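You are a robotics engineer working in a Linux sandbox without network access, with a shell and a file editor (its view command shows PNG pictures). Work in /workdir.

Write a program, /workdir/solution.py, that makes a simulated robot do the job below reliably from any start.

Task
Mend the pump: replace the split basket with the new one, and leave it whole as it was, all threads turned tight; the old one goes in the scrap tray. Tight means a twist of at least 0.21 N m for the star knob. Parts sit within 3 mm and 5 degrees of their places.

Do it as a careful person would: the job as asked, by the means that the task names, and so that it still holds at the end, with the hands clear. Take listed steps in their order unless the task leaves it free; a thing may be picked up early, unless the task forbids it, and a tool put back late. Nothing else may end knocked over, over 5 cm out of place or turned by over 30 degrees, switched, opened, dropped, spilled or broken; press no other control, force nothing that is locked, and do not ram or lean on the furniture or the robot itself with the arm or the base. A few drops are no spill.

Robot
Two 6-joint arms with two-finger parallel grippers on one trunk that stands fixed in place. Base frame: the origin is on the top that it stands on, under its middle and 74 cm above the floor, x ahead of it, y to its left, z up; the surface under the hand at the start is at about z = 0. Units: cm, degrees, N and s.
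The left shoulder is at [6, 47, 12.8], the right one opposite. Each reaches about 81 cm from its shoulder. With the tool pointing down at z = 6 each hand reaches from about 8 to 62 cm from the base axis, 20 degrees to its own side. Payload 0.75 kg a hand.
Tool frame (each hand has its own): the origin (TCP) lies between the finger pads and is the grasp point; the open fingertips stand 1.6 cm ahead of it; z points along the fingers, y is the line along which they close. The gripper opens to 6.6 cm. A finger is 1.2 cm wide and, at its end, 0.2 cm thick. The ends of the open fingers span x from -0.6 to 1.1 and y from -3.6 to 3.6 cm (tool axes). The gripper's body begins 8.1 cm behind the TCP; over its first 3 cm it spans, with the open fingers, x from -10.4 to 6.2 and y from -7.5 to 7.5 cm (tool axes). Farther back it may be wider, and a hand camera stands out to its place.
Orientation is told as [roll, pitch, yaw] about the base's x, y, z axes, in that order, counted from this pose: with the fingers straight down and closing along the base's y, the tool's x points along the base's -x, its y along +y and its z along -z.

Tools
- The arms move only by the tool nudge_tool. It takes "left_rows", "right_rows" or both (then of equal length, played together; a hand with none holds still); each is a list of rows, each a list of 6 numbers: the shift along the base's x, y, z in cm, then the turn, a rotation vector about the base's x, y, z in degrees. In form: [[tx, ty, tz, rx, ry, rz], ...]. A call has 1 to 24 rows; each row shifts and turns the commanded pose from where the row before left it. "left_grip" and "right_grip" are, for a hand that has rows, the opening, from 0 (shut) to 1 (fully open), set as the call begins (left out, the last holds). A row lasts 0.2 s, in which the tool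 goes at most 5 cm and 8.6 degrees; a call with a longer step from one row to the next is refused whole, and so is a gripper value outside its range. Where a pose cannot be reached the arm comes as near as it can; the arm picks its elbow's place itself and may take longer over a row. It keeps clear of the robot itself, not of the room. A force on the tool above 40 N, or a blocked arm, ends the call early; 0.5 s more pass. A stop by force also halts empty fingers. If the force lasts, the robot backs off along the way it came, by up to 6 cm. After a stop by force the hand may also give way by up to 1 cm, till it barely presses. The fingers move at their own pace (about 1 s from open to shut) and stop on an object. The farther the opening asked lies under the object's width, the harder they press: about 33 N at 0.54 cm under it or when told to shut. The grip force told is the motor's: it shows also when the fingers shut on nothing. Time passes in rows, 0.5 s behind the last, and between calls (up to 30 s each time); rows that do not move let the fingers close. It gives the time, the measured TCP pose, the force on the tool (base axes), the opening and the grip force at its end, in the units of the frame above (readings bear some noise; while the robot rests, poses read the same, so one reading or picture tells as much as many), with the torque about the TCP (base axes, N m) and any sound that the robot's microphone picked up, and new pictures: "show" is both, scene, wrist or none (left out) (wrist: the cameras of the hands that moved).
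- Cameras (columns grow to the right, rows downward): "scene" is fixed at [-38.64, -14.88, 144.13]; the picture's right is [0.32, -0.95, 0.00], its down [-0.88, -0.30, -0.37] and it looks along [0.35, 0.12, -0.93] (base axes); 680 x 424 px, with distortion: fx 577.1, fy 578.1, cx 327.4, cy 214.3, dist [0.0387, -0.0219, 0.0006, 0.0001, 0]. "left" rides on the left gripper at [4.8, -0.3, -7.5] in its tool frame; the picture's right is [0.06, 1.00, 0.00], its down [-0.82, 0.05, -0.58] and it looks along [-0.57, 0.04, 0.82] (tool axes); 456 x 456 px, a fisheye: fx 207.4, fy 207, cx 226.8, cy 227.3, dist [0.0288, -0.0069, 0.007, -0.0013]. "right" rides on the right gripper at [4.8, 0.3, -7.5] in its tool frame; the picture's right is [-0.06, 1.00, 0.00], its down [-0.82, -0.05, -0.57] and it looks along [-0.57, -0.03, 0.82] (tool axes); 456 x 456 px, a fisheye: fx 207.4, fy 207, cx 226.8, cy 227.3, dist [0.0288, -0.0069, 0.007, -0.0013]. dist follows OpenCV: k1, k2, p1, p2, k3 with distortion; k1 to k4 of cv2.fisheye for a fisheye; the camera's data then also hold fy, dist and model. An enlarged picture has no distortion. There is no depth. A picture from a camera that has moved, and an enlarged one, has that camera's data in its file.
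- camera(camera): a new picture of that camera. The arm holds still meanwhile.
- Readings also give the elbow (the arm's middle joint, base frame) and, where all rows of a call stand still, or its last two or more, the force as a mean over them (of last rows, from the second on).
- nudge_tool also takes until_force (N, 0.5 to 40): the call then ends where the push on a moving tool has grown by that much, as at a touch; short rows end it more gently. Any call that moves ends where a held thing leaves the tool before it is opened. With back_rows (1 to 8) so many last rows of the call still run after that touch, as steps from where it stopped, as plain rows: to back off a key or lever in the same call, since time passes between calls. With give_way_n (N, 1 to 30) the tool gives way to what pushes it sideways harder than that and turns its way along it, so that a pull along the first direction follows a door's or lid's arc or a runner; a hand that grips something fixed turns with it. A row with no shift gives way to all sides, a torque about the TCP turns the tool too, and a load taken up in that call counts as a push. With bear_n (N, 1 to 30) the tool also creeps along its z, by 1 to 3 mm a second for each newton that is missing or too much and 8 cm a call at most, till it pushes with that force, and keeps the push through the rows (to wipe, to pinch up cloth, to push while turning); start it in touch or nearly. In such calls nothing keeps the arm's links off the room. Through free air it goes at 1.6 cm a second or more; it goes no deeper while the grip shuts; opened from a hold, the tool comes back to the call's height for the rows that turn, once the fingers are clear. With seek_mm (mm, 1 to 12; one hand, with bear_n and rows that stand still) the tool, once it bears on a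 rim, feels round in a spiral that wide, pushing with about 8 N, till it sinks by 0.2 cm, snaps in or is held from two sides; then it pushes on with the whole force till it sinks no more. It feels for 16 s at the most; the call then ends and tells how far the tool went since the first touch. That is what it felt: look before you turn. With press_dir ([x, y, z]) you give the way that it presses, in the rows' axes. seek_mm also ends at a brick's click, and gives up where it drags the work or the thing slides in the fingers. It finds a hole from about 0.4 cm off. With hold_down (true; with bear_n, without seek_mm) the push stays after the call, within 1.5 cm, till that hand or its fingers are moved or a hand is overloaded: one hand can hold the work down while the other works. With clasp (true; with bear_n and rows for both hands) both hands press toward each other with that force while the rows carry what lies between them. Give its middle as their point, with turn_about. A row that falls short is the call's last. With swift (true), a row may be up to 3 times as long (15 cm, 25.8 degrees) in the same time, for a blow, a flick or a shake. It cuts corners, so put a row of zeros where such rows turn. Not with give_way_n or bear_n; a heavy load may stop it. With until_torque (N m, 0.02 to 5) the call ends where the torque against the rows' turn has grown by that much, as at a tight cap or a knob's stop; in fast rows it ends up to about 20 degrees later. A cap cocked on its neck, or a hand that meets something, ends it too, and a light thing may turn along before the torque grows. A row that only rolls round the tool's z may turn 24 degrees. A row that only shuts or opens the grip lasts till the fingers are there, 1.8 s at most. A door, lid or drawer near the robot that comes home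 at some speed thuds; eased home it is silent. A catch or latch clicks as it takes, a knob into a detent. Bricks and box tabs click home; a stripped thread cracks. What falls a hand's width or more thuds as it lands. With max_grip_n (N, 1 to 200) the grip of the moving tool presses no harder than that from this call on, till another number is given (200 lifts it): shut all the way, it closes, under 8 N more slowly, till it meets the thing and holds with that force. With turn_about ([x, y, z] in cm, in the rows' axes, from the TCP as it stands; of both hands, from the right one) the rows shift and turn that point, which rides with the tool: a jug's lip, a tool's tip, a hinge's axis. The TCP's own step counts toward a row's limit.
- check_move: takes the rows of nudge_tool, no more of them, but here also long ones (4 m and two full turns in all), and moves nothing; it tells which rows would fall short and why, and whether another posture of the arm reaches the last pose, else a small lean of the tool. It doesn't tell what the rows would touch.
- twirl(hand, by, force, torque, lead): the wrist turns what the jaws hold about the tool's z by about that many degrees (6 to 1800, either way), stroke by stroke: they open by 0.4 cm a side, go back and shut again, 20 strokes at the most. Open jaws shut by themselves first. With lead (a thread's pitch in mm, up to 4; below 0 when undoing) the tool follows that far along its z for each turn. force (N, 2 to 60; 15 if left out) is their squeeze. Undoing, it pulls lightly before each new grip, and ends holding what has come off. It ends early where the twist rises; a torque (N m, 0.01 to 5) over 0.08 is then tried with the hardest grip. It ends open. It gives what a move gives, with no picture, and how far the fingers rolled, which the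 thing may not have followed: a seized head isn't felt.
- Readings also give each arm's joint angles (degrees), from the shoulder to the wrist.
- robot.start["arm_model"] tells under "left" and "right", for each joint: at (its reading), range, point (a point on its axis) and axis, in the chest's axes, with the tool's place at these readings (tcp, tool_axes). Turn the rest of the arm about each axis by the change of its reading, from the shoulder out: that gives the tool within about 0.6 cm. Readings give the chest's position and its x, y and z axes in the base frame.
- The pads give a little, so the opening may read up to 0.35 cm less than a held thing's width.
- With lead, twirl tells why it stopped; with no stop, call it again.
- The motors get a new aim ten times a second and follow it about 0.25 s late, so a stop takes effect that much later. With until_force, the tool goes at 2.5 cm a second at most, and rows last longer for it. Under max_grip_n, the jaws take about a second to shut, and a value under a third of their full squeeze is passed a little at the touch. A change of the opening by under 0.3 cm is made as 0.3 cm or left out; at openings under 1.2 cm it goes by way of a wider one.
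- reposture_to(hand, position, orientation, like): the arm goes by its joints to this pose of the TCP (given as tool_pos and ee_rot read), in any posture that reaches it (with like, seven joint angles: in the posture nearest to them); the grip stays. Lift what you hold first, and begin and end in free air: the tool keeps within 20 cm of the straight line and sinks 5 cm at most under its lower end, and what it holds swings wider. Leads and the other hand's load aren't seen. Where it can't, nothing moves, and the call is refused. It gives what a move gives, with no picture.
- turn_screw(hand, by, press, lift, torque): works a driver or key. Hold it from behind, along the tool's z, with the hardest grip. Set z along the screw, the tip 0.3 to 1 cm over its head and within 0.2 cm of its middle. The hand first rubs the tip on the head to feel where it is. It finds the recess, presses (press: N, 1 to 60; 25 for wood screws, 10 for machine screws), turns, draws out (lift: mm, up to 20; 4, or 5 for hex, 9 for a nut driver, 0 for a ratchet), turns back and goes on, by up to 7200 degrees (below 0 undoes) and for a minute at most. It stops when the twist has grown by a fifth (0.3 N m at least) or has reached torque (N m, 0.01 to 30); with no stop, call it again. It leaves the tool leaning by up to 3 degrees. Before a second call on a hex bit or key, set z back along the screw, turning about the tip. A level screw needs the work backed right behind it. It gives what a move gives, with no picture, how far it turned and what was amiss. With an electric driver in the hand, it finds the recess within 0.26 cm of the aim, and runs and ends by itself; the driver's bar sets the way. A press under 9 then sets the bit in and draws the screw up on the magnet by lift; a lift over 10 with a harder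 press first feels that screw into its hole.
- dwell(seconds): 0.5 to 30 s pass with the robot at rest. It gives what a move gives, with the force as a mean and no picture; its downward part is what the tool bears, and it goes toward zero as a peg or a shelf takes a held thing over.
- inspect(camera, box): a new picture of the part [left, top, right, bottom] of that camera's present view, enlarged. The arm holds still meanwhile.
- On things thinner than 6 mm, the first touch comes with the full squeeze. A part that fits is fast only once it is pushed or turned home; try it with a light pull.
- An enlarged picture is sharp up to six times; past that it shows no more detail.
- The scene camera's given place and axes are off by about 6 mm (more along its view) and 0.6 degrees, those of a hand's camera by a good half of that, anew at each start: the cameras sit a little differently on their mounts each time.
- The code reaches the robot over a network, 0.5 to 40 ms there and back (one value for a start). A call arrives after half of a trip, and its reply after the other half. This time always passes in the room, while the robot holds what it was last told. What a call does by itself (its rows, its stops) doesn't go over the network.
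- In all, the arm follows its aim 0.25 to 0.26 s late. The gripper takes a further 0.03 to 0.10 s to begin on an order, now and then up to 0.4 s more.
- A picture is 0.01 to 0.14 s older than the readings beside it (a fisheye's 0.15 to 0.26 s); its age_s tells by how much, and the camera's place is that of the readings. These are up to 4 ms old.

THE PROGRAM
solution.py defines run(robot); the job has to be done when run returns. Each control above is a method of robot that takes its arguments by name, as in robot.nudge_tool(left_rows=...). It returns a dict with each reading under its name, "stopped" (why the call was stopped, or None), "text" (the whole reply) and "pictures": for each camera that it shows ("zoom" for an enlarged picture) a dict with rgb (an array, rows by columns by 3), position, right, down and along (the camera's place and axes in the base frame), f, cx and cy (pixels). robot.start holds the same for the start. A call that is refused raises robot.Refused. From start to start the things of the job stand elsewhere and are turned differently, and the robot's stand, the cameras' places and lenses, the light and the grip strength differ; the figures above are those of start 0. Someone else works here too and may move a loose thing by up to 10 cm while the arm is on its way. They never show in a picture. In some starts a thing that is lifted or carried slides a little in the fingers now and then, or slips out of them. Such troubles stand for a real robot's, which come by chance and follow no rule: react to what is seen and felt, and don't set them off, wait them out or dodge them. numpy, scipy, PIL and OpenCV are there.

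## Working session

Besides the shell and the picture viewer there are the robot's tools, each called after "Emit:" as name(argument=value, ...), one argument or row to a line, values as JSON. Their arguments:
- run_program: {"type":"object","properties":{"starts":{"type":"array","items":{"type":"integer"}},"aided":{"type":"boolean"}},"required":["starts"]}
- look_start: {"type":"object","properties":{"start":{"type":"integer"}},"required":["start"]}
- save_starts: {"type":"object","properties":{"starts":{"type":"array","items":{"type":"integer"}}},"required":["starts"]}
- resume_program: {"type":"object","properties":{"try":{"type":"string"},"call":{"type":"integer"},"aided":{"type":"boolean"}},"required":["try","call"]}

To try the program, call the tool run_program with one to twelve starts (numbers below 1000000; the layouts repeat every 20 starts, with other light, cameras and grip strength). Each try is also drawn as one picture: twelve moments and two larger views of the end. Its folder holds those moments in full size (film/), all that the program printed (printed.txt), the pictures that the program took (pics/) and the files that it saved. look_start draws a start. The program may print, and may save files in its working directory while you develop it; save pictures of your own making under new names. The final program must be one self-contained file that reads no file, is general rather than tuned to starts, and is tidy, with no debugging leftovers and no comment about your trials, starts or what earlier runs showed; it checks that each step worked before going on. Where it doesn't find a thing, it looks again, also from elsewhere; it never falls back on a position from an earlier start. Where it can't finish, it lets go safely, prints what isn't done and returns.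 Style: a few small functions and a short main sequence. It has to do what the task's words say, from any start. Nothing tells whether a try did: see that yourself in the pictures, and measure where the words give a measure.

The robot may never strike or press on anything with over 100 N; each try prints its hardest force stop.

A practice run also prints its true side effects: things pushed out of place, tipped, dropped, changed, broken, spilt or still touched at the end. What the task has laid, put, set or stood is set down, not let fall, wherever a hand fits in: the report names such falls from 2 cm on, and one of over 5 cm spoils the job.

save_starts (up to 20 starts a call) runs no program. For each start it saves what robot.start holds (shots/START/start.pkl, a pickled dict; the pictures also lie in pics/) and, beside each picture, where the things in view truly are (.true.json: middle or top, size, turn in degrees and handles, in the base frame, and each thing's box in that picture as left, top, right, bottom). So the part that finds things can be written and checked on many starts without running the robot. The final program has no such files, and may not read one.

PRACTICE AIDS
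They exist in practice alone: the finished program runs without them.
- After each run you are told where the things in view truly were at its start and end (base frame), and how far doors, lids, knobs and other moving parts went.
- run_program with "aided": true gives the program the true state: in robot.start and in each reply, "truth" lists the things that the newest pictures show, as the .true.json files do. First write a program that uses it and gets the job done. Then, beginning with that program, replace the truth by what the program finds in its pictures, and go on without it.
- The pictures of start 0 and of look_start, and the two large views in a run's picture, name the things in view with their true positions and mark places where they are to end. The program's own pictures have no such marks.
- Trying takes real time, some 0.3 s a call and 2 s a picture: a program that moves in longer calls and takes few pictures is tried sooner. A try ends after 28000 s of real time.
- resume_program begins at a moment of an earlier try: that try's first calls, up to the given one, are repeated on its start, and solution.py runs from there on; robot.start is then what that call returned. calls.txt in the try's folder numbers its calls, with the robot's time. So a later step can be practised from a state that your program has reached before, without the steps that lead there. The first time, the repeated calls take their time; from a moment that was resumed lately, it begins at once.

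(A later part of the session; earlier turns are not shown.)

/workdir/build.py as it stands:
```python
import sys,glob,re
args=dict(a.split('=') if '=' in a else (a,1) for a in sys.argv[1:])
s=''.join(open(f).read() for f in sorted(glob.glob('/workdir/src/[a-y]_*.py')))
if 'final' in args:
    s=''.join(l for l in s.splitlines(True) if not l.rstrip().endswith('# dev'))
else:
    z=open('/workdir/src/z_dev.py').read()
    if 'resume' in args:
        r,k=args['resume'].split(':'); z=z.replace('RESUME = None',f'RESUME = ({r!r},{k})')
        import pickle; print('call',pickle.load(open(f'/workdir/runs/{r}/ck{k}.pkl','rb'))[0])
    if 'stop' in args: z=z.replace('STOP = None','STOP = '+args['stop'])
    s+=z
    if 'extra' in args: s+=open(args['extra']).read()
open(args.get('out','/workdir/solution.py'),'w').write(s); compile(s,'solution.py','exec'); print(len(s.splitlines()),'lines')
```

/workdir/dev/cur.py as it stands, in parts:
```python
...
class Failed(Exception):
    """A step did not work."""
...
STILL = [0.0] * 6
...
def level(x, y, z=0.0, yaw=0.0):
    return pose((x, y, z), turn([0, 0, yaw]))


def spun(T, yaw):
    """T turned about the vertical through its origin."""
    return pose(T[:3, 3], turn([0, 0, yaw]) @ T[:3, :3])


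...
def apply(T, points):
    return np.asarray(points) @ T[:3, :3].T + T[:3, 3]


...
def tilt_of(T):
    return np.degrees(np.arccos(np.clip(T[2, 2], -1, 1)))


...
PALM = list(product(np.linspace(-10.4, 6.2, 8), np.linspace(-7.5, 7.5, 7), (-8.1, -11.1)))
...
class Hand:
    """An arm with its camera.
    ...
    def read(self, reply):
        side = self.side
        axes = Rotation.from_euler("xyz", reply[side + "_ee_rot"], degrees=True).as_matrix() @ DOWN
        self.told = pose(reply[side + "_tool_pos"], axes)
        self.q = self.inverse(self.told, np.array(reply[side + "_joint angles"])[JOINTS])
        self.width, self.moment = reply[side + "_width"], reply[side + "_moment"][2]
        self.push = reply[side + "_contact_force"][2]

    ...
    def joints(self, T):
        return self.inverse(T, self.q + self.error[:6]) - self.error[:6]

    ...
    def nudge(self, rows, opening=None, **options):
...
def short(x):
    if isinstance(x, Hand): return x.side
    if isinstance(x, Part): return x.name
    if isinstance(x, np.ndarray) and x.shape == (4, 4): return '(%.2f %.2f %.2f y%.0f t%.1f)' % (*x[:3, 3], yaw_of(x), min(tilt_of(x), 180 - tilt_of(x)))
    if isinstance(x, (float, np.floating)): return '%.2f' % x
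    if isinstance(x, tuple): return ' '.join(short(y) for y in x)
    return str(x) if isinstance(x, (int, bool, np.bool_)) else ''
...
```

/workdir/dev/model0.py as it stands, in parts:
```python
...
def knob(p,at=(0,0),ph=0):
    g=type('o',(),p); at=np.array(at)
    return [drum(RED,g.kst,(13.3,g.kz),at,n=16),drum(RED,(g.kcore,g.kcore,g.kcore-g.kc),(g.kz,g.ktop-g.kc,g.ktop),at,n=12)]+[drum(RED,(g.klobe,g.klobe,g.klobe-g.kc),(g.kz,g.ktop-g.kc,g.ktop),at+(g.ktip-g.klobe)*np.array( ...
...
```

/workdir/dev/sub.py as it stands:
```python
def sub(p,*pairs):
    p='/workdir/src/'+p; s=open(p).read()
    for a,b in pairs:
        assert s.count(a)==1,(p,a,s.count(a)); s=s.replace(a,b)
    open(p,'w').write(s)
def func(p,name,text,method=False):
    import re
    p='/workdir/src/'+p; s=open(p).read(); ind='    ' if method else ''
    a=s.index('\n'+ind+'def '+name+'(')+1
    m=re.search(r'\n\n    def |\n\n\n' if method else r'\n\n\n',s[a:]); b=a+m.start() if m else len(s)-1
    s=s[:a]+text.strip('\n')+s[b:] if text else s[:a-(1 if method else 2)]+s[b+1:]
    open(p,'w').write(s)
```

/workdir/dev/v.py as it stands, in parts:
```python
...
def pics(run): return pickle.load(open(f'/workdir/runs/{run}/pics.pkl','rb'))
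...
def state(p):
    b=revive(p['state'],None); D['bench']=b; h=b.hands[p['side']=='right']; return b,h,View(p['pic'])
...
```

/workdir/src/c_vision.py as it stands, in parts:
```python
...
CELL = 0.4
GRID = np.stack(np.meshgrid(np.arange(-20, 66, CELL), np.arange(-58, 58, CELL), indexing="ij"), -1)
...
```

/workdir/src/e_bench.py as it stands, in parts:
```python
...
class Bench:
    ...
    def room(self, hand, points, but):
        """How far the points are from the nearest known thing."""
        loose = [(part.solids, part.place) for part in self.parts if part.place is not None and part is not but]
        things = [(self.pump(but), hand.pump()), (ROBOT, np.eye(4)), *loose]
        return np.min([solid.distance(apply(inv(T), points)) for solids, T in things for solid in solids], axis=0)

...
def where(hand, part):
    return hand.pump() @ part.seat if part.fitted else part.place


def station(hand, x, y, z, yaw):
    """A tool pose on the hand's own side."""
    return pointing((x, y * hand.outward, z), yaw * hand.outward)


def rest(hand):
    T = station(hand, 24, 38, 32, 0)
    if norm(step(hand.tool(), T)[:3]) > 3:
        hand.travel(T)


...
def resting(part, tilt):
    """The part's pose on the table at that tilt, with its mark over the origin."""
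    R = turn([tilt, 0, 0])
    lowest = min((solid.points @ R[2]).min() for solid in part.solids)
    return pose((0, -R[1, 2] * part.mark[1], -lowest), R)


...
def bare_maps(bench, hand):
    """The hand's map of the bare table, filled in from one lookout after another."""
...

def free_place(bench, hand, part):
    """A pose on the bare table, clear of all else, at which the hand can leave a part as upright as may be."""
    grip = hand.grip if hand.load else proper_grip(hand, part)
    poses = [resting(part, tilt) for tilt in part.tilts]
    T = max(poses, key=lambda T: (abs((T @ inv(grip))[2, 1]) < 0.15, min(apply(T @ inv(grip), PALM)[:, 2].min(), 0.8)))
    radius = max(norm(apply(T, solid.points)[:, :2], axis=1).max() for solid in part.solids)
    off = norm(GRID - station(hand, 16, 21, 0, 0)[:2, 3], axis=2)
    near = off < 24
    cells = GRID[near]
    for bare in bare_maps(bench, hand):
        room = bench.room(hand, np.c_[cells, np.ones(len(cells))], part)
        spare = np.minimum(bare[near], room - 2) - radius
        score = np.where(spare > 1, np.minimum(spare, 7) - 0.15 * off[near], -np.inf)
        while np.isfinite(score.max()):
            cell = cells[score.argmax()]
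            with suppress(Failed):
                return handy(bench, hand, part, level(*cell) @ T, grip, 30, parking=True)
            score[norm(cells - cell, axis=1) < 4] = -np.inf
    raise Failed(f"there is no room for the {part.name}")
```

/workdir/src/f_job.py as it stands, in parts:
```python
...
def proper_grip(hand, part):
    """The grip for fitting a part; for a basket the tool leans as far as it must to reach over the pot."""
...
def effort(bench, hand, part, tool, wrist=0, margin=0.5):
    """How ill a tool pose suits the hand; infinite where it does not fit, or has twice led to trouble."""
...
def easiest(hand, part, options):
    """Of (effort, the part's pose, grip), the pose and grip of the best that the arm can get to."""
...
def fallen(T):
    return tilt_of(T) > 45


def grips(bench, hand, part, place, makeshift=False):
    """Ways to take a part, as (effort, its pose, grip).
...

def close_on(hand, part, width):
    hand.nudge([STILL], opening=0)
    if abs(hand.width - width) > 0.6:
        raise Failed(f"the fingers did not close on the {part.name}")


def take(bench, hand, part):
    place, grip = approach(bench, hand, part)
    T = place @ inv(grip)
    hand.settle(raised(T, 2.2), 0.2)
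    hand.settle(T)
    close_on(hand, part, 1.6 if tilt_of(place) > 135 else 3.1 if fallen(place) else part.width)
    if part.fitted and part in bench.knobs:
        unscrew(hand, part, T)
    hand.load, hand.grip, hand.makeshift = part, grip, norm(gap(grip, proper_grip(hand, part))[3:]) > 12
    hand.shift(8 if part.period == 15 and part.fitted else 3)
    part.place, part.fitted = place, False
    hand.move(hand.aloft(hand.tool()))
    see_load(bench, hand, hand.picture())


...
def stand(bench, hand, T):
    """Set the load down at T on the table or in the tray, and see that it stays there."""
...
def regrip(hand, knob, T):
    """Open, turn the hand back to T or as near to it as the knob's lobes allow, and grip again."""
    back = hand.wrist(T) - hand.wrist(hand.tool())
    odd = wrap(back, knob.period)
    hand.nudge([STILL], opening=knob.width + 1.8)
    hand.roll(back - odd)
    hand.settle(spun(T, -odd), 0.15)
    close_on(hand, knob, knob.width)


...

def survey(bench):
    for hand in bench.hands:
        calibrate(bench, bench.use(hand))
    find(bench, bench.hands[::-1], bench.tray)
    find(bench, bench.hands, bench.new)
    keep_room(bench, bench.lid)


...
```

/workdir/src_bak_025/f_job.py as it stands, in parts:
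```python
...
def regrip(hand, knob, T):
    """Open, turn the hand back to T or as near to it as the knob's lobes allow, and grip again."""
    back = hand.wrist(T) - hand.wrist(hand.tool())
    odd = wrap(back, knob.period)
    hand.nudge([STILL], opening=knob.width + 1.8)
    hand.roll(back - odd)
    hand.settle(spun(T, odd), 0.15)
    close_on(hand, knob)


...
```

```bash
cd /workdir; python3 build.py extra=dev/x_top.py
```

```text
1258 lines
```

Emit:
run_program(
  starts=[77,78,79,60,83,85,87,92],
  aided=true,
)

```text
start 77: the program ran to its end; ended at 1287 s after 830 calls; force stops 0; side effects: poolpump knob1 is still touched; picture: runs/032_start77/film.png
truly, at the start (base frame, cm): new basket middle [22.2, 30.1, 4.0], turned 107.0 degrees; strainer lid middle [16.0, 4.0, 14.4], turned -90.0 degrees; star knob middle [16.0, 10.8, 15.1], turned -90.0 degrees; star knob middle [16.0, -2.8, 15.1], turned -90.0 degrees; poolpump scrap top [20.1, -21.7, 0.4], turned -75.0 degrees; pool pump middle [26.4, 4.0, 7.3], turned -90.0 degrees; pool pump leaflet middle [43.9, 38.0, 13.3], turned -89.0 degrees; scrap tray middle [20.1, -21.7, 1.4], turned -75.0 degrees
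truly, at the end (base frame, cm): strainer lid middle [16.1, 3.9, 14.4], turned -90.0 degrees; star knob middle [3.5, 25.7, 31.6], turned -172.0 degrees; star knob middle [2.6, -25.6, 1.8], turned 119.0 degrees; split basket middle [20.2, -22.1, 4.4], turned -105.0 degrees; poolpump scrap top [20.1, -21.7, 0.4], turned -75.0 degrees; scrap tray middle [20.1, -21.7, 1.4], turned -75.0 degrees; pool pump middle [26.4, 4.0, 7.3], turned -90.0 degrees
topple 0 [-0.4, 16.2, 2.6] 0 164.0 took 39
topple 1 [-6.9, -24.3, 1.8] 180 -42.0 took 117
Trouble: there is no room for the left star knob.
Trouble: there is no room for the left star knob.
Trouble: there is no room for the left star knob.
Trouble: there is no room for the left star knob.
Trouble: there is no room for the left star knob.
Trouble: there is no room for the left star knob.
Trouble: there is no room for the left star knob.
Trouble: there is no room for the left star knob.
Trouble: there is no room for the left star knob.
Stopped: the left star knob could not be moved. Not done: topple, topple, topple.
t 1286 cpu 184 calls 830 pics 138

start 78: the program ran to its end; ended at 1198 s after 866 calls; force stops 0; side effects: none; picture: runs/032_start78/film.png
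truly, at the start (base frame, cm): new basket middle [25.2, 18.1, 4.0], turned -110.0 degrees; strainer lid middle [21.0, -1.0, 14.4], turned -90.0 degrees; star knob middle [21.0, 5.8, 15.1], turned -90.0 degrees; star knob middle [21.0, -7.8, 15.1], turned -90.0 degrees; poolpump scrap top [15.7, -21.8, 0.4], turned -58.0 degrees; pool pump middle [31.4, -1.0, 7.3], turned -90.0 degrees; scrap tray middle [15.7, -21.8, 1.4], turned -58.0 degrees; pool pump leaflet middle [51.4, 31.0, 13.3], turned -89.0 degrees
truly, at the end (base frame, cm): strainer lid middle [21.0, -1.0, 14.4], turned 90.0 degrees; star knob middle [13.5, 24.2, 1.8], turned -88.0 degrees; star knob middle [-2.5, -26.6, 1.8], turned 88.0 degrees; split basket middle [15.8, -21.7, 4.4], turned -91.0 degrees; poolpump scrap top [15.7, -21.8, 0.4], turned -58.0 degrees; pool pump leaflet middle [51.4, 31.0, 13.3], turned -89.0 degrees; scrap tray middle [15.7, -21.8, 1.4], turned -58.0 degrees; garden sliding door middle [46.7, 76.3, 39.4], slid to 125.0 (shut 0.0, open 125.0)
truly, parts that move: garden sliding door slides from 0 (shut) to 1250 (open) mm: 1250 at the start, 1250 to 1250 on the way, 1250 at the end
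topple 0 [42.8, -32.0, 2.6] 0 48.0 took 44
topple 1 [-11.0, -19.5, 1.8] 180 -92.0 took 134
topple 2 [13.7, 17.1, 1.5] 90 -41.0 took 75
Trouble: the fingers did not close on the right star knob.
Trouble: the fingers did not close on the right star knob.
topple 3 [-4.3, -21.2, 1.3] 73 66.0 took 208
topple 4 [12.5, 22.2, 1.8] 180 -42.0 took 112
The pump is mended.
t 1198 cpu 149 calls 866 pics 121

start 79: the program ran to its end; ended at 1301 s after 845 calls; force stops 0; side effects: poolpump knob1 is still touched; picture: runs/032_start79/film.png
truly, at the start (base frame, cm): new basket middle [17.4, 20.1, 4.0], turned -142.0 degrees; strainer lid middle [16.0, 4.0, 14.4], turned -90.0 degrees; star knob middle [16.0, 10.8, 15.1], turned -90.0 degrees; star knob middle [16.0, -2.8, 15.1], turned -90.0 degrees; poolpump scrap top [22.9, -24.6, 0.4], turned -65.0 degrees; pool pump middle [26.4, 4.0, 7.3], turned -90.0 degrees; scrap tray middle [22.9, -24.6, 1.4], turned -65.0 degrees; pool pump leaflet middle [44.4, 37.5, 13.3], turned -93.0 degrees
truly, at the end (base frame, cm): strainer lid middle [16.0, 4.0, 14.4], turned -90.0 degrees; star knob middle [3.6, 26.0, 31.7], turned 131.0 degrees; star knob middle [2.0, -22.9, 1.8], turned 120.0 degrees; split basket middle [22.9, -24.2, 4.4], turned -104.0 degrees; poolpump scrap top [22.9, -24.6, 0.4], turned -65.0 degrees; scrap tray middle [22.9, -24.6, 1.4], turned -65.0 degrees; pool pump middle [26.4, 4.0, 7.3], turned -90.0 degrees
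topple 0 [-0.6, 15.7, 2.6] 0 -174.0 took 63
topple 1 [-0.7, -20.6, 1.5] 90 85.0 took 119
Trouble: there is no room for the left star knob.
Trouble: there is no room for the left star knob.
Trouble: there is no room for the left star knob.
Trouble: there is no room for the left star knob.
Trouble: there is no room for the left star knob.
Trouble: there is no room for the left star knob.
Trouble: there is no room for the left star knob.
Trouble: there is no room for the left star knob.
Trouble: there is no room for the left star knob.
Stopped: the left star knob could not be moved. Not done: topple, topple, topple.
t 1301 cpu 175 calls 845 pics 141

start 60: the program ran to its end; ended at 1121 s after 831 calls; force stops 0; side effects: none; picture: runs/032_start60/film.png
truly, at the start (base frame, cm): new basket middle [4.8, 16.5, 4.0], turned -175.0 degrees; strainer lid middle [16.0, -1.0, 14.4], turned -90.0 degrees; star knob middle [16.0, 5.8, 15.1], turned -90.0 degrees; star knob middle [16.0, -7.8, 15.1], turned -90.0 degrees; poolpump scrap top [10.4, -25.5, 0.4], turned -95.0 degrees; pool pump middle [26.4, -1.0, 7.3], turned -90.0 degrees; pool pump leaflet middle [39.7, 31.5, 13.3], turned -88.0 degrees; scrap tray middle [10.4, -25.5, 1.4], turned -95.0 degrees
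truly, at the end (base frame, cm): strainer lid middle [16.1, -1.0, 14.4], turned -90.0 degrees; star knob middle [17.9, 21.2, 1.8], turned -60.0 degrees; star knob middle [28.8, -23.3, 1.8], turned 90.0 degrees; split basket middle [10.6, -25.4, 4.4], turned -90.0 degrees; poolpump scrap top [10.4, -25.5, 0.4], turned -95.0 degrees; pool pump leaflet middle [39.7, 31.5, 13.3], turned -88.0 degrees; scrap tray middle [10.4, -25.5, 1.4], turned -95.0 degrees; garden sliding door middle [41.7, 76.3, 39.4], slid to 125.0 (shut 0.0, open 125.0)
truly, parts that move: garden sliding door slides from 0 (shut) to 1250 (open) mm: 1250 at the start, 1250 to 1250 on the way, 1250 at the end
topple 0 [36.6, -17.1, 2.6] 0 -50.0 took 37
topple 1 [0.3, -17.9, 1.3] 73 -62.0 took 80
topple 2 [22.4, 24.2, 1.8] 180 127.0 took 124
topple 3 [28.2, -36.6, 1.8] 180 -144.0 took 126
topple 4 [14.3, 16.6, 1.8] 180 -170.0 took 134
The pump is mended.
t 1121 cpu 131 calls 831 pics 115

start 83: the program ran to its end; ended at 1121 s after 842 calls; force stops 0; side effects: none; picture: runs/032_start83/film.png
truly, at the start (base frame, cm): new basket middle [27.9, 27.8, 4.0], turned 133.0 degrees; strainer lid middle [26.0, 4.0, 14.4], turned -90.0 degrees; star knob middle [26.0, 10.8, 15.1], turned -90.0 degrees; star knob middle [26.0, -2.8, 15.1], turned -90.0 degrees; poolpump scrap top [33.8, -20.9, 0.4], turned -72.0 degrees; pool pump middle [36.4, 4.0, 7.3], turned -90.0 degrees; scrap tray middle [33.8, -20.9, 1.4], turned -72.0 degrees; pool pump leaflet middle [55.1, 38.1, 13.3], turned -93.0 degrees
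truly, at the end (base frame, cm): strainer lid middle [26.0, 4.0, 14.4], turned -90.0 degrees; star knob middle [15.7, 22.6, 1.8], turned -90.0 degrees; star knob middle [14.6, -20.6, 1.8], turned 31.0 degrees; split basket middle [34.1, -20.7, 4.4], turned -119.0 degrees; poolpump scrap top [33.8, -20.9, 0.4], turned -72.0 degrees; scrap tray middle [33.8, -20.9, 1.4], turned -72.0 degrees; pool pump leaflet middle [55.1, 38.1, 13.3], turned -93.0 degrees
topple 0 [-3.0, 18.4, 2.6] 0 -139.0 took 42
topple 1 [11.5, -17.0, 1.8] 180 -157.0 took 123
topple 2 [20.2, 24.0, 1.3] 73 117.0 took 79
topple 3 [1.3, -21.0, 1.8] 180 -71.0 took 124
topple 4 [20.8, 31.7, 1.8] 180 -132.0 took 123
The pump is mended.
t 1121 cpu 118 calls 842 pics 113

start 85: the program ran to its end; ended at 1163 s after 887 calls; force stops 0; side effects: none; picture: runs/032_start85/film.png
truly, at the start (base frame, cm): new basket middle [9.6, 12.2, 4.0], turned -49.0 degrees; strainer lid middle [26.0, -6.0, 14.4], turned -90.0 degrees; star knob middle [26.0, 0.8, 15.1], turned -90.0 degrees; star knob middle [26.0, -12.8, 15.1], turned -90.0 degrees; poolpump scrap top [30.5, -38.0, 0.4], turned -74.0 degrees; garden sliding door middle [51.7, 71.3, 39.4], slid to 125.0 (shut 0.0, open 125.0); pool pump middle [36.4, -6.0, 7.3], turned -90.0 degrees; scrap tray middle [30.5, -38.0, 1.4], turned -74.0 degrees; pool pump leaflet middle [56.9, 27.7, 13.3], turned -92.0 degrees
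truly, at the end (base frame, cm): strainer lid middle [26.0, -6.1, 14.4], turned 90.0 degrees; star knob middle [16.7, 24.0, 1.8], turned 31.0 degrees; star knob middle [14.5, -23.2, 1.8], turned -30.0 degrees; split basket middle [30.9, -38.4, 4.4], turned -135.0 degrees; poolpump scrap top [30.5, -38.0, 0.4], turned -74.0 degrees; scrap tray middle [30.5, -38.0, 1.4], turned -74.0 degrees; pool pump leaflet middle [56.9, 27.7, 13.3], turned -92.0 degrees; pool pump middle [36.4, -6.1, 7.3], turned -90.0 degrees; garden sliding door middle [51.7, 71.3, 39.4], slid to 125.0 (shut 0.0, open 125.0)
truly, parts that move: garden sliding door slides from 0 (shut) to 1250 (open) mm: 1250 at the start, 1250 to 1250 on the way, 1250 at the end
Trouble: the left star knob slipped out of the fingers.
topple 0 [6.2, -26.0, 2.6] 0 -132.0 took 48
topple 1 [17.2, -21.8, 1.8] 180 -87.0 took 116
topple 2 [20.7, 31.0, 1.8] 180 -27.0 took 115
topple 3 [7.6, -16.4, 1.3] 73 -118.0 took 113
topple 4 [23.8, 27.4, 1.3] 73 -161.0 took 110
The pump is mended.
t 1163 cpu 127 calls 887 pics 118

start 87: the program ran to its end; ended at 1455 s after 934 calls; force stops 0; side effects: poolpump knob2 is still touched; picture: runs/032_start87/film.png
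truly, at the start (base frame, cm): new basket middle [12.8, 26.2, 4.0], turned 132.0 degrees; strainer lid middle [16.0, 4.0, 14.4], turned -90.0 degrees; star knob middle [16.0, 10.8, 15.1], turned -90.0 degrees; star knob middle [16.0, -2.8, 15.1], turned -90.0 degrees; poolpump scrap top [28.9, -28.5, 0.4], turned -100.0 degrees; pool pump middle [26.4, 4.0, 7.3], turned -90.0 degrees; pool pump leaflet middle [39.7, 36.2, 13.3], turned -78.0 degrees; scrap tray middle [28.9, -28.5, 1.4], turned -100.0 degrees
truly, at the end (base frame, cm): strainer lid middle [16.0, 4.1, 14.4], turned 90.0 degrees; star knob middle [0.9, 20.7, 1.8], turned 120.0 degrees; star knob middle [3.1, -25.8, 31.5], turned -141.0 degrees; split basket middle [29.2, -28.1, 4.4], turned -135.0 degrees; poolpump scrap top [28.9, -28.5, 0.4], turned -100.0 degrees; pool pump leaflet middle [39.7, 36.2, 13.3], turned -78.0 degrees; scrap tray middle [28.9, -28.5, 1.4], turned -100.0 degrees; pool pump middle [26.4, 4.0, 7.3], turned -90.0 degrees
Trouble: the lid slipped out of the fingers.
topple 0 [2.2, 15.6, 2.6] 0 53.0 took 66
topple 1 [8.6, -22.2, 1.8] 180 39.0 took 123
topple 2 [13.2, 15.1, 1.3] 73 132.0 took 83
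Trouble: there is no room for the right star knob.
Trouble: there is no room for the right star knob.
Trouble: there is no room for the right star knob.
Trouble: there is no room for the right star knob.
Trouble: there is no room for the right star knob.
Trouble: there is no room for the right star knob.
Trouble: there is no room for the right star knob.
Trouble: there is no room for the right star knob.
Trouble: there is no room for the right star knob.
Stopped: the right star knob could not be moved. Not done: topple, topple.
t 1455 cpu 232 calls 934 pics 153

start 92: the program ran to its end; ended at 1081 s after 794 calls; force stops 0; side effects: none; picture: runs/032_start92/film.png
truly, at the start (base frame, cm): new basket middle [22.1, 31.5, 4.0], turned 135.0 degrees; strainer lid middle [26.0, 9.0, 14.4], turned -90.0 degrees; star knob middle [26.0, 15.8, 15.1], turned -90.0 degrees; star knob middle [26.0, 2.2, 15.1], turned -90.0 degrees; poolpump scrap top [16.1, -13.3, 0.4], turned -104.0 degrees; pool pump middle [36.4, 9.0, 7.3], turned -90.0 degrees; pool pump leaflet middle [53.9, 42.7, 13.3], turned -97.0 degrees
truly, at the end (base frame, cm): strainer lid middle [26.0, 8.9, 14.4], turned 90.0 degrees; star knob middle [4.5, 26.6, 1.8], turned -59.0 degrees; star knob middle [-3.5, 20.1, 1.8], turned -119.0 degrees; split basket middle [16.3, -13.0, 4.4], turned -90.0 degrees; poolpump scrap top [16.1, -13.3, 0.4], turned -104.0 degrees; pool pump leaflet middle [53.9, 42.7, 13.3], turned -97.0 degrees; scrap tray middle [16.1, -13.3, 1.4], turned -104.0 degrees; pool pump middle [36.4, 9.0, 7.3], turned -90.0 degrees
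Trouble: the new basket does not go into its seat.
topple 0 [-7.3, 27.7, 2.6] 0 -123.0 took 46
topple 1 [31.1, 42.8, 1.5] 90 15.0 took 89
topple 2 [7.3, 20.9, 1.5] 90 39.0 took 122
topple 3 [1.6, 15.6, 1.5] 90 90.0 took 88
topple 4 [3.0, 18.8, 1.5] 90 80.0 took 111
The pump is mended.
t 1081 cpu 115 calls 794 pics 114
```

```bash
cd /workdir; grep -B14 -A8 -m1 "FAILED free_place" runs/032_start77/log.txt | cut -c1-200 | uniq -f3 -c | head -40; grep -c "check:" runs/032_start77/log.txt; grep "check:" runs/032_start77/log.txt | head -3;  grep -m3 -n "free_place left left" runs/032_start77/log.txt; grep "see_load" runs/032_start77/log.txt | tail -1;  grep "see_load" runs/032_start79/log.txt | tail -1;  grep "see_load" runs/032_start87/log.txt | tail -1
cat > dev/t1.py <<'E'
exec(open('/workdir/dev/v.py').read().split("if __name__")[0])
ims=[]
for r in ('032_start77','032_start79','032_start87'):
    bench,hand,view=state(pics(r)[-1]); part=hand.load; grip=hand.grip
    poses = [resting(part, tilt) for tilt in part.tilts]
    T = max(poses, key=lambda T: (abs((T @ inv(grip))[2, 1]) < 0.15, min(apply(T @ inv(grip), PALM)[:, 2].min(), 0.8)))
    print(r,tilt_of(T),short(T@inv(grip)),[short(p.place) for p in bench.parts])
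    for x in range(40,-10,-3):
        row=''
        for y in range(44,6,-3):
            n=[0,0,0]
            for yaw in range(0,360,30):
                P=spun(level(x,y*hand.outward)@T,yaw); tool=P@inv(grip); q=hand.joints(tool)
                n[0]+= abs(q[3]) < 110 and 15 < q[4] < 122 and abs(q[5]) < 145
                n[1]+= effort(bench,hand,part,tool,0,0.5)<np.inf
                n[2]+= effort(bench,hand,part,tool,0,2)<np.inf
            row+=' %d%d%d%s'%(*n,'*' if hand.bare[tuple(((np.array([x,y*hand.outward])-GRID[0,0])/CELL).astype(int))]>2.7 and bench.room(hand,[(x,y*hand.outward,1)],part)[0]>4.7 else ' ')
        print('%3d'%x,row)
E
python3 dev/t1.py
```

```text
     14  618 820.3     FAILED easiest the left hand cannot get at the left star knob's place
      1  618 820.3     FAILED free_place there is no room for the left star knob
      1  619 822.8   free_place left left star knob
      7  619 822.8     FAILED easiest the left hand cannot get at the left star knob's place
0
28:  65  92.5 free_place left left star knob
552: 596 770.1   free_place left left star knob
788: 619 822.8   free_place left left star knob
 596 770.1     see_load -> True off [  -1.76    0.      3.23 -106.1   106.24  -35.27]
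 615 794.1     see_load -> True off [  -1.75    0.      3.11 -105.76  105.73  -35.8 ]
 708 911.8     see_load -> True off [  -1.73   -0.03    3.17 -107.02  106.14  -34.58]
032_start77 89.99999999999999 (0.00 2.74 2.05 y-90 t53.2) ['(10.21 22.81 3.42 y106 t0.0)', '(2.45 -24.84 0.03 y88 t0.0)', '', '(20.34 -21.95 0.70 y60 t0.0)', '', '(20.32 -21.51 0.19 y-75 t0.0)', '(34.00 38.00 0.00 y3 t0.0)']
 40  200  300  400  400  500  500  600  500  600  600  800  600  600 
 37  200  100  100  100  200  300  400  500  600  600  700  700  700 
 34  000  000  000  000  100  200  200  400  500  600  600  700  700 
 31  000  000  000  000  000  000  100  200  400  510  600  700  700 
 28  000* 000* 000* 000* 000* 000* 000* 100* 200* 300* 500  600  700 
 25  000* 000* 000* 000* 000* 000* 000* 000* 100* 200* 400  500  500 
 22  100* 000* 000* 000* 000* 000* 000* 000* 000* 210* 210  510  500 
 19  000  100  100  000* 000* 000* 000* 000* 000* 000* 221  410  600 
 16  000  100  000  000  000* 000* 000* 000* 000* 000* 110  400  600 
 13  000  000  000  000  100* 000* 000* 000* 000* 000* 110  200  500 
 10  000  000  000  100  000  000* 000* 000* 000* 000* 100  200  510 
  7  000  000  000  000  000  000* 000* 000* 000* 000* 000  200  410 
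  4  000  000  000  100  100  000* 000* 000* 000* 000* 000* 200* 500 
  1  000  000  000  000  000  000* 000* 000* 000* 000* 110* 210* 500 
 -2  000  000  000  100  100* 000* 000* 000* 000* 000* 110* 421* 500 
 -5  000  000  000  000* 000* 000* 000* 000* 000* 000* 210* 422* 521 
 -8  000  100  100  000* 000* 000* 000* 000* 000* 111* 211* 543* 532*
032_start79 89.99999999999999 (-0.00 2.63 2.02 y-90 t52.6) ['(23.73 25.05 3.52 y91 t0.0)', '(1.95 -22.74 -0.14 y91 t0.0)', '', '(22.99 -24.31 0.54 y60 t0.0)', '', '(22.94 -24.63 0.06 y-65 t0.0)', '(35.00 37.00 0.00 y-3 t0.0)']
 40  400  400  300  400  500  500  500  600  600  700  800  600  600 
 37  000  100  100  100  300  400  400  500  600  600  600  700  700 
 34  000  000  000  000  000  200  300  400  600  600  600  700  700 
 31  000  000  000  000  000  000  100  300  400  610  600  700  700 
 28  000* 000* 000* 000* 000* 000* 000* 100* 200* 410* 500  700  800 
 25  000* 000* 000* 000* 000* 000* 000* 000* 100* 300* 400  400  600 
 22  000* 000* 000* 000* 000* 000* 000* 000* 000* 210* 410  410  600 
 19  000  100  100  000* 000* 000* 000* 000* 000* 000* 322  520  600 
 16  000  100  000  000  000* 000* 000* 000* 000* 000* 110  400  600 
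 13  000  000  000  000  100* 000* 000* 000* 000* 000* 110  300  500 
 10  000  000  000  100  000  000* 000* 000* 000* 000* 000  310  510 
  7  000  000  000  000  000  000* 000* 000* 000* 000* 000  421  410 
  4  000  000  000  100  100  000* 000* 000* 000* 000* 000* 311* 400 
  1  000  000  000  000  000  000* 000* 000* 000* 000* 000* 321* 500 
 -2  000  000  100  100  100* 000* 000* 000* 000* 000* 110* 321* 610 
 -5  000  000  000  000* 000* 000* 000* 000* 000* 000* 110* 533* 631 
 -8  000  100  100  000* 000* 000* 000* 000* 000* 000* 322* 543* 642*
032_start87 89.99999999999999 (0.02 2.68 1.99 y-90 t53.9) ['(-0.37 20.07 -0.01 y-90 t0.0)', '(3.16 -16.08 3.40 y92 t0.0)', '', '(29.88 -28.75 0.61 y30 t0.0)', '', '(29.52 -29.04 0.12 y-101 t0.0)', '(32.00 35.00 0.00 y6 t0.0)']
 40  311* 410* 510  510  500  600  700  700  720  621* 621* 631* 720*
 37  100* 100  100  300  400  400  600  600  710  821* 731* 631* 720*
 34  000* 000  000  000  200  300  500  600  600  610  730* 831* 720*
 31  000* 000  000  000  000  100  300  500  600  610  720* 820* 820*
 28  000* 000  000  000  000  000  100  300  500  510  810* 720* 710*
 25  000* 000  000  000  000  000  000  200  400  410  720* 710* 710*
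 22  000* 000* 000  000  000  000  000  000  210  411  620* 710* 710*
 19  100  000  000  000  000  000  000  000  111  311* 620* 620* 710*
 16  000  000  000  000  000* 000* 000* 000* 111* 310* 631* 630* 600*
 13  000  000  100  000  000* 000* 000* 000* 000* 220* 521* 610* 600*
 10  000  100  000  000  000  000* 000* 000* 000* 110* 420* 500* 600*
  7  000  000  000  000  000  000* 000* 000* 000* 221* 421* 500* 700*
  4  000  100  100  000  000  000* 000* 000* 000* 221* 410* 400* 700 
  1  000  000  000  000  000  000* 000* 000* 000* 221* 400* 600* 700 
 -2  000  100  100  000  000* 000* 000* 000* 000* 220* 520* 600* 700 
 -5  000  000  000  000* 000* 000* 000* 000* 111* 332* 631* 610* 700 
 -8  100  000  000* 000* 000* 000* 000* 000* 222* 432* 532* 620* 700*
```

```bash
cd /workdir; grep -B12 -A30 -m1 "FAILED close_on" runs/032_start78/log.txt | cut -c1-200; echo; grep -B18 -A3 -m1 "FAILED lower" runs/032_start92/log.txt | cut -c1-200; echo;  grep -B8 -A22 -m1 "slipped" runs/032_start85/log.txt | cut -c1-200; for r in runs/032*; do grep -m1 "STEP 6" $r/log.txt; done
```

```text
 642 843.0     approach right right star knob
 643 843.0       easiest -> (-2.86 -26.20 -0.14 y119 t0.0) (0.00 0.00 3.80 y-0 t0.0) tool (-2.86 -26.20 3.66 y119 t0.0) q [113. -11. 143.  -3.  49.  -5.]
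 647 851.3       locate right star knob pic86 1 [0.] False
 647 851.3       find right star knob
 647 851.3         locate right star knob pic86 52 [0.9  0.87 0.79 0.62] (-6.51 -20.45 0.65 y78 t73.0) tilt 73
 647 851.3          TRUE star knob [-4.3, -21.2, 1.3] foot -1.3 yaw 66.0 tilt 73
 647 851.3       FAILED easiest the right hand cannot get at the right star knob's place
 648 851.3       easiest -> (-6.51 -20.45 0.65 y78 t73.0) (0.00 1.72 1.23 y-0 t73.0) tool (-4.83 -20.82 1.87 y78 t0.0) q [112.   1. 133.  -3.  47.  36.]
 652 865.3       find right star knob
 652 865.3         locate right star knob pic87 52 [0.85 0.83 0.7  0.7 ] (-6.45 -20.30 0.24 y76 t73.0) tilt 73
 653 873.9     settle ->  e [-0.08 -0.04 -0.06  0.11  0.16 -0.01]
 654 874.6     settle ->  e [-0.05  0.01  0.19 -0.17 -0.1  -0.07]
 655 876.2     FAILED close_on the fingers did not close on the right star knob
 655 876.2     FAILED take the fingers did not close on the right star knob
 657 879.8   take right right star knob
 657 879.8     approach right right star knob
 657 879.8       FAILED easiest the right hand cannot get at the right star knob's place
 658 879.8       easiest -> (-6.45 -20.30 0.24 y76 t73.0) (0.00 1.72 1.23 y-0 t73.0) tool (-4.78 -20.71 1.46 y76 t0.0) q [112.   2. 133.  -3.  46.  37.]
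 660 882.6       find right star knob
 660 882.6         locate right star knob pic88 52 [0.76 0.76 0.7  0.69] (-6.90 -20.16 0.39 y75 t73.0) tilt 73
 660 882.6          TRUE star knob [-4.7, -21.0, 1.3] foot -1.3 yaw 65.0 tilt 73
 661 891.0     settle ->  e [ 0.08  0.05  0.02  0.07  0.26 -0.16]
 662 891.7     settle ->  e [-0.04  0.01  0.02 -0.22 -0.01 -0.24]
 663 893.2     FAILED close_on the fingers did not close on the right star knob
 663 893.2     FAILED take the fingers did not close on the right star knob
 665 896.5   take right right star knob
 665 896.5     approach right right star knob
 665 896.5       FAILED easiest the right hand cannot get at the right star knob's place
 666 896.5       easiest -> (-6.90 -20.16 0.39 y75 t73.0) (-2.93 0.00 0.29 y-90 t82.0) tool (-4.45 -20.81 1.89 y165 t25.0) q [123.  12. 122. -21.  67. -31.]
 670 903.6       find right star knob
 670 903.6         locate right star knob pic89 52 [0.89 0.85 0.82 0.82] (-7.05 -20.26 1.35 y75 t90.0) tilt 90
 670 903.6          TRUE star knob [-4.8, -21.0, 1.5] foot -0.7 yaw 73.0 tilt 90
 671 912.2     settle ->  e [ 0.03 -0.01  0.01  0.08 -0.3   0.3 ]
 672 912.9     settle ->  e [-0.08 -0.05  0.03 -0.07  0.06  0.05]
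 673 914.1     close_on ->  w 3.23 (-25.28 -20.16 1.91 y163 t25.2)
 673 914.1        TRUE star knob [-4.8, -21.1, 1.5] foot -0.7 yaw 73.0 tilt 90
 674 915.0     shift -> 2.89 
 676 917.9     measure right right star knob -> (-7.15 -19.88 25.21 y-105 t64.8) 0.84 pic90 d [ 0.04  0.19  0.07  0.51 -0.31  0.  ]
 676 917.9     see_load -> True off [  0.89  -0.02   0.94 -87.52 -87.83  55.55]
 676 917.9        TRUE star knob [-5.2, -20.6, 24.4] foot 21.6 yaw 86.0 tilt 115
 676 917.9   free_place right right star knob
 676 917.9     FAILED easiest the right hand cannot get at the right star knob's place
 677 917.9     easiest -> (32.80 -31.63 0.78 y150 t73.0) (-2.54 -0.04 -0.70 y-90 t64.5) tool (33.99 -29.61 1.98 y-120 t42.5) q [ 15.   2. 148.  91.  29.  49.]

 370 476.8       see_pump -> True q0.89 pic42 tool (0.12 -0.12 24.53 y-60 t0.2)
 370 476.8       measure left new basket -> (26.79 8.93 17.33 y-61 t0.2) 0.83 pic42 d [-0.01  0.02 -0.01  0.06  0.04  0.01]
 370 476.8       see_load -> True off [ 0.06  0.02  0.   -0.01  0.04 -0.05]
 370 476.8          TRUE new basket [26.1, 8.9, 21.3] foot 17.2 yaw 104.0 tilt 0
 371 477.9       settle ->  e [-0.05  0.05 -0.11  0.3   0.18 -0.27]
 372 478.6       see_pump -> True q0.90 pic43 tool (-0.05 -0.01 20.59 y-60 t0.2)
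 372 478.6       measure left new basket -> (26.60 9.04 13.39 y-61 t0.3) 0.83 pic43 d [-0.    0.   -0.    0.01  0.06  0.  ]
 372 478.6       see_load -> True off [ 0.06  0.02  0.01 -0.02  0.09 -0.05]
 372 478.6          TRUE new basket [25.9, 9.0, 17.3] foot 13.3 yaw 104.0 tilt 0
 375 481.2       settle ->  e [ 0.03 -0.03  0.03  0.27  0.04 -0.22]
 376 481.9       see_pump -> True q0.90 pic44 tool (0.05 -0.08 15.46 y-60 t0.1)
 376 481.9       measure left new basket -> (26.74 8.91 8.24 y-60 t0.7) 0.85 pic44 d [ 0.07 -0.01 -0.01 -0.1  -0.91  0.03]
 376 481.9       see_load -> True off [ 0.1   0.02  0.02  0.07 -0.81 -0.08]
 376 481.9          TRUE new basket [26.1, 9.0, 12.2] foot 8.2 yaw 104.0 tilt 0
 376 481.9       settle ->  e [ 0.02  0.02  0.04 -0.62 -0.37 -0.2 ]
 381 485.8       shift -> -0.02 
 381 485.8       sink -> 0.74 e [-0.05  0.14  0.72  0.11  0.37 -0.29] F [-4.8, 7.5, -1.2]
 381 485.8          TRUE new basket [26.1, 8.8, 11.4] foot 6.8 yaw 104.0 tilt 6
 381 485.8       FAILED lower_into_seat the new basket does not go into its seat
 381 485.8     FAILED install the new basket does not go into its seat
 382 487.1   install left
 382 487.1     lower_into_seat left

 176 219.7       shift -> -0.08 
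 178 223.0       roll ->  by -180 q6 -131 M 0.08
 178 223.0       settle ->  e [ 0.01  0.01  0.16  0.02 -0.26  0.73]
 179 224.1       close_on ->  w 2.81 (-0.07 6.79 17.90 y169 t0.1)
 179 224.1          TRUE star knob [26.0, 0.8, 15.7] foot 13.9 yaw 78.0 tilt 0
 180 226.0       !! stopped stopped in row 6 (left hand): the held thing left the tool; the commanded pose is now the measured one
 180 226.0       roll ->  by 180 q6 -14 M 0.08
 181 226.7       shift -> 0.34 
 182 227.7     FAILED shift the left star knob slipped out of the fingers
 182 227.7     FAILED take the left star knob slipped out of the fingers
 184 230.1   take left left star knob
 184 230.1     approach left left star knob
 185 230.1       easiest -> (26.13 0.36 13.30 y179 t0.0) (0.00 0.00 3.80 y-0 t0.0) tool (26.13 0.36 17.10 y179 t0.0) q [  66.   32.   55.   -2.   96. -121.]
 189 237.2       see_pump -> True q0.77 pic17 tool (0.13 6.87 20.60 y180 t0.8)
 189 237.2       measure left left star knob -> (26.03 0.32 13.74 y176 t0.0) 0.86 pic17 d [ 0.08  0.02  0.44  0.02  0.04 -3.05]
 189 237.2        TRUE strainer lid [26.0, -6.1, 14.4] foot 11.8 yaw -90.0 tilt 0; star knob [26.0, 0.7, 15.7] foot 13.9 yaw 26.0 tilt 0; star knob [26.0, -12.9, 15.1] foot 13.3 yaw -90.0 tilt 0
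 191 239.3     settle ->  e [-0.05 -0.06 -0.25  0.27  0.12 -0.27]
 192 240.1     settle ->  e [-0.04 -0.03  0.22  0.03 -0.03 -0.23]
 193 241.2     close_on ->  w 2.81 (-0.04 6.75 17.32 y177 t0.5)
 193 241.2        TRUE star knob [26.0, 0.7, 15.7] foot 13.9 yaw 27.0 tilt 0
 193 241.2     unscrew left left star knob (26.11 0.34 17.10 y176 t0.0)
 194 243.3       roll ->  by 180 q6 57 M -0.13
 195 244.0       shift -> 0.44 
 196 245.0     shift -> 2.54 
 198 246.6     measure left left star knob -> (25.99 1.23 20.81 y-4 t2.2) 0.95 pic18 d [-0.02 -0.04  0.31 -0.34  0.97  0.19]
 198 246.6     see_load -> True off [-0.04 -0.02 -0.31  0.34  0.97 -0.19]
 198 246.6        TRUE star knob [25.8, 1.6, 22.7] foot 20.8 yaw -153.0 tilt 3
 198 246.6   stand left (18.80 24.40 0.00 y-90 t0.0)
 202 253.9     measure left left star knob -> (18.68 24.70 4.84 y-90 t1.0) 0.92 pic19 d [-0.    0.01 -0.01 -0.22  0.17  0.02]
 202 253.9     see_load -> True off [-0.05  0.01 -0.3   0.56  1.14 -0.21]
 202 253.9        TRUE star knob [18.2, 25.2, 6.6] foot 4.7 yaw 121.0 tilt 2
 400 480.1 === STEP 6 topple
 401 493.3 === STEP 6 topple
 388 476.5 === STEP 6 topple
 393 491.1 === STEP 6 topple
 398 494.7 === STEP 6 topple
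 428 508.8 === STEP 6 topple
 408 483.3 === STEP 6 topple
 399 500.5 === STEP 6 topple
```

```bash
cd /workdir; cat > dev/t3.py <<'E'
exec(open('/workdir/dev/sub.py').read())
func('e_bench.py','free_place','''
def free_place(bench, hand, part):
    """A pose on the bare table, clear of all else, at which the hand can leave a part as upright as may be."""
    grip = hand.grip if hand.load else proper_grip(hand, part)
    poses = [resting(part, tilt) for tilt in part.tilts]
    T = max(poses, key=lambda T: (abs((T @ inv(grip))[2, 1]) < 0.15, min(apply(T @ inv(grip), PALM)[:, 2].min(), 0.8)))
    radius = max(norm(apply(T, solid.points)[:, :2], axis=1).max() for solid in part.solids)
    off = norm(GRID - station(hand, 16, 21, 0, 0)[:2, 3], axis=2)
    near = off < 26
    cells = GRID[near]
    for bare in bare_maps(bench, hand):
        spare = np.minimum(bare[near], bench.room(hand, np.c_[cells, np.ones(len(cells))], part) - 2) - radius
        for margin, yaw_step, cell_step in ((2, 30, 4), (0.8, 15, 2.5)):
            score = np.where(spare > margin / 2, np.minimum(spare, 7) - 0.15 * off[near], -np.inf)
            while np.isfinite(score.max()):
                cell = cells[score.argmax()]
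                with suppress(Failed):
                    return handy(bench, hand, part, level(*cell) @ T, grip, yaw_step, parking=margin)
                score[norm(cells - cell, axis=1) < cell_step] = -np.inf
    raise Failed(f"there is no room for the {part.name}")
''')
func('f_job.py','handy','''
def handy(bench, hand, part, place, grip, period, wrist=0, parking=0):
    """The part's place, turned by the multiple of period that suits the hand putting it there.

    Parking asks for that much room round the hand, and for a way to take the part again.
    """
    options = []
    for T in (spun(place, yaw) for yaw in range(0, 360, period)):
        cost = effort(bench, hand, part, T @ inv(grip), wrist, parking or 0.5)
        if parking and cost < np.inf:
            cost += min(option[0] for option in grips(bench, hand, part, T))
        options.append((cost, T, grip))
    return easiest(hand, part, options)[0]
''')
sub('f_job.py',('''def close_on(hand, part, width):
    hand.nudge([STILL], opening=0)
    if abs(hand.width - width) > 0.6:''','''def close_on(hand, part, within=0.6):
    hand.nudge([STILL], opening=0)
    if abs(hand.width - part.width) > within:'''),
('''close_on(hand, part, 1.6 if tilt_of(place) > 135 else 3.1 if fallen(place) else part.width)''','''close_on(hand, part, 1.7 if fallen(place) else 0.6)'''),
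('''close_on(hand, knob, knob.width)''','''close_on(hand, knob)'''),
('''    for hand in bench.hands:
        with suppress(Failed, robot.Refused):
            if hand.load:
                stand(bench, hand, free_place(bench, hand, hand.load))
            rest(hand)
''','''    for hand in bench.hands:
        with suppress(Failed, robot.Refused):
            withdraw(bench, hand)
'''),
('''def survey(bench):''','''def withdraw(bench, hand):
    """Leave any load in a free place, or else where it was taken, and go clear."""
    if hand.load:
        place = hand.load.place
        with suppress(Failed):
            place = free_place(bench, hand, hand.load)
        with suppress(Failed):
            stand(bench, hand, place)
    rest(hand)


def survey(bench):'''))
E
python3 dev/t3.py
cat > dev/t1.py <<'E'
exec(open('/workdir/dev/v.py').read().split("if __name__")[0])
Hand.can_pass=lambda s,p:True
for r in ('032_start77','032_start79','032_start87'):
    bench,hand,view=state(pics(r)[-1]); part=hand.load; t0=time.time(); TEXT.clear()
    T=free_place(bench,hand,part); print(TEXT[-1],len(TEXT),time.time()-t0)
    part.place=T
    c,T,g=min(grips(bench,hand,part,T),key=lambda o:o[0]); hand.grip=g; t0=time.time(); TEXT.clear()
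    T=free_place(bench,hand,part); print(TEXT[-1],len(TEXT),time.time()-t0)
E
python3 dev/t1.py
```

```text
   0   0.0   easiest -> (-7.60 13.70 1.52 y-60 t90.0) (0.51 -0.00 0.19 y90 t36.8) tool (-7.74 13.62 2.05 y-150 t53.2) q [  90.   12.  142.  101.   44. -144.] 45 1.2441835403442383
   0   0.0   easiest -> (18.40 19.60 0.00 y-60 t0.0) (2.36 0.00 2.48 y-90 t53.0) tool (18.88 19.88 3.38 y-150 t53.0) q [  36.   18.  126.   52.   73. -143.] 10 0.38954901695251465
   0   0.0   easiest -> (-7.20 12.90 1.52 y-60 t90.0) (0.56 0.00 0.09 y90 t37.4) tool (-7.43 12.77 2.02 y-150 t52.6) q [  89.   12.  140.   95.   44. -143.] 46 1.2314865589141846
   0   0.0   easiest -> (22.00 19.20 0.00 y-30 t0.0) (2.36 0.00 2.48 y-90 t53.0) tool (22.28 19.68 3.38 y-120 t53.0) q [  29.   12.  137.   68.   60. -141.] 12 0.46059370040893555
   0   0.0   easiest -> (38.40 -13.10 1.52 y-90 t90.0) (0.51 -0.02 0.10 y90 t36.1) tool (38.18 -13.12 1.99 y-180 t53.9) q [  35.   64.   38.   37.  121. -140.] 43 1.9390230178833008
   0   0.0   easiest -> (13.60 -16.00 0.00 y120 t0.0) (2.36 0.00 2.48 y-90 t53.0) tool (13.12 -16.28 3.38 y30 t53.0) q [106.   6. 146. -78.  52. 143.] 4 0.2279808521270752
```

```bash
cd /workdir; cat dev/x_drop.py dev/x_drop2.py; python3 build.py extra=dev/x_top.py
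```

```text
_steps0 = _steps
def _steps(bench):
    S = list(_steps0(bench))
    yield from S[:3]
    rng = np.random.default_rng(int(abs(bench.hands[0].seat[0, 3]) * 1e5))
    def trial(k):
        hand = bench.use(bench.nearest(bench.lid)[0]) if k == 0 else D['hand']; D['hand'] = hand
        part = bench.lid
        place, grip = approach(bench, hand, part)
        T = place @ inv(grip); hand.settle(raised(T, 2.2), 0.2); hand.settle(T); close_on(hand, part, part.width)
        hand.shift(3); part.place, part.fitted = place, False
        A = hand.aloft(hand.tool()); up = rng.uniform(0.3, 1.0)
        hand.move(hand.tool() @ twist(up * gap(hand.tool(), A)))
        hand.nudge([[*rng.normal(0, 0.15, 2), 0.3, 0, 0, 0]] * 2, opening=1.7); hand.nudge([STILL], opening=3.7); hand.move(hand.aloft(hand.tool())); hand.picture()
        t = [t for t in D['truth'] if t['name'] == 'strainer lid']
        print('drop', k, '%.1f' % (hand.tool()[2, 3] - T[2, 3]), 'up %.2f' % up, t and (t[0]['centre'], t[0]['tilt'], t[0]['yaw']))
        transfer(bench, hand, part, install)
    for k in range(4):
        yield 'drop', lambda k=k: trial(k)

_steps0 = _steps
def _steps(bench):
    S = list(_steps0(bench))
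    yield from S[:4]
    rng = np.random.default_rng(int(abs(bench.hands[0].seat[0, 3]) * 1e5))
    def trial(k):
        part = bench.lid
        hand = bench.use(bench.nearest(part)[0])
        if k == 0: D['home'] = part.place
        place, grip = approach(bench, hand, part)
        T = place @ inv(grip); hand.settle(raised(T, 2.2), 0.2); hand.settle(T); close_on(hand, part, part.width)
        hand.shift(3); part.place, part.fitted = place, False
        up = rng.uniform(10, 18); tilt = rng.normal(0, 6, 2)
        hand.move(raised(T, up) @ twist([0, 0, 0, *tilt, 0]))
        hand.nudge([[*rng.normal(0, 0.15, 2), 1, 0, 0, 0]] * 2, opening=1.7); hand.nudge([STILL], opening=3.7); hand.move(hand.aloft(hand.tool())); hand.picture()
        t = [t for t in D['truth'] if t['name'] == 'strainer lid']
        print('drop', k, 'up %.0f' % up, tilt.round(), place[:2, 3].round(1), t and (t[0]['centre'], t[0]['tilt'], t[0]['yaw']))
        transfer(bench, hand, part, lambda bench, hand: stand(bench, hand, handy(bench, hand, part, D['home'], hand.grip, 30, parking=True)))
    for k in range(6):
        yield 'drop', lambda k=k: trial(k)
1270 lines
```

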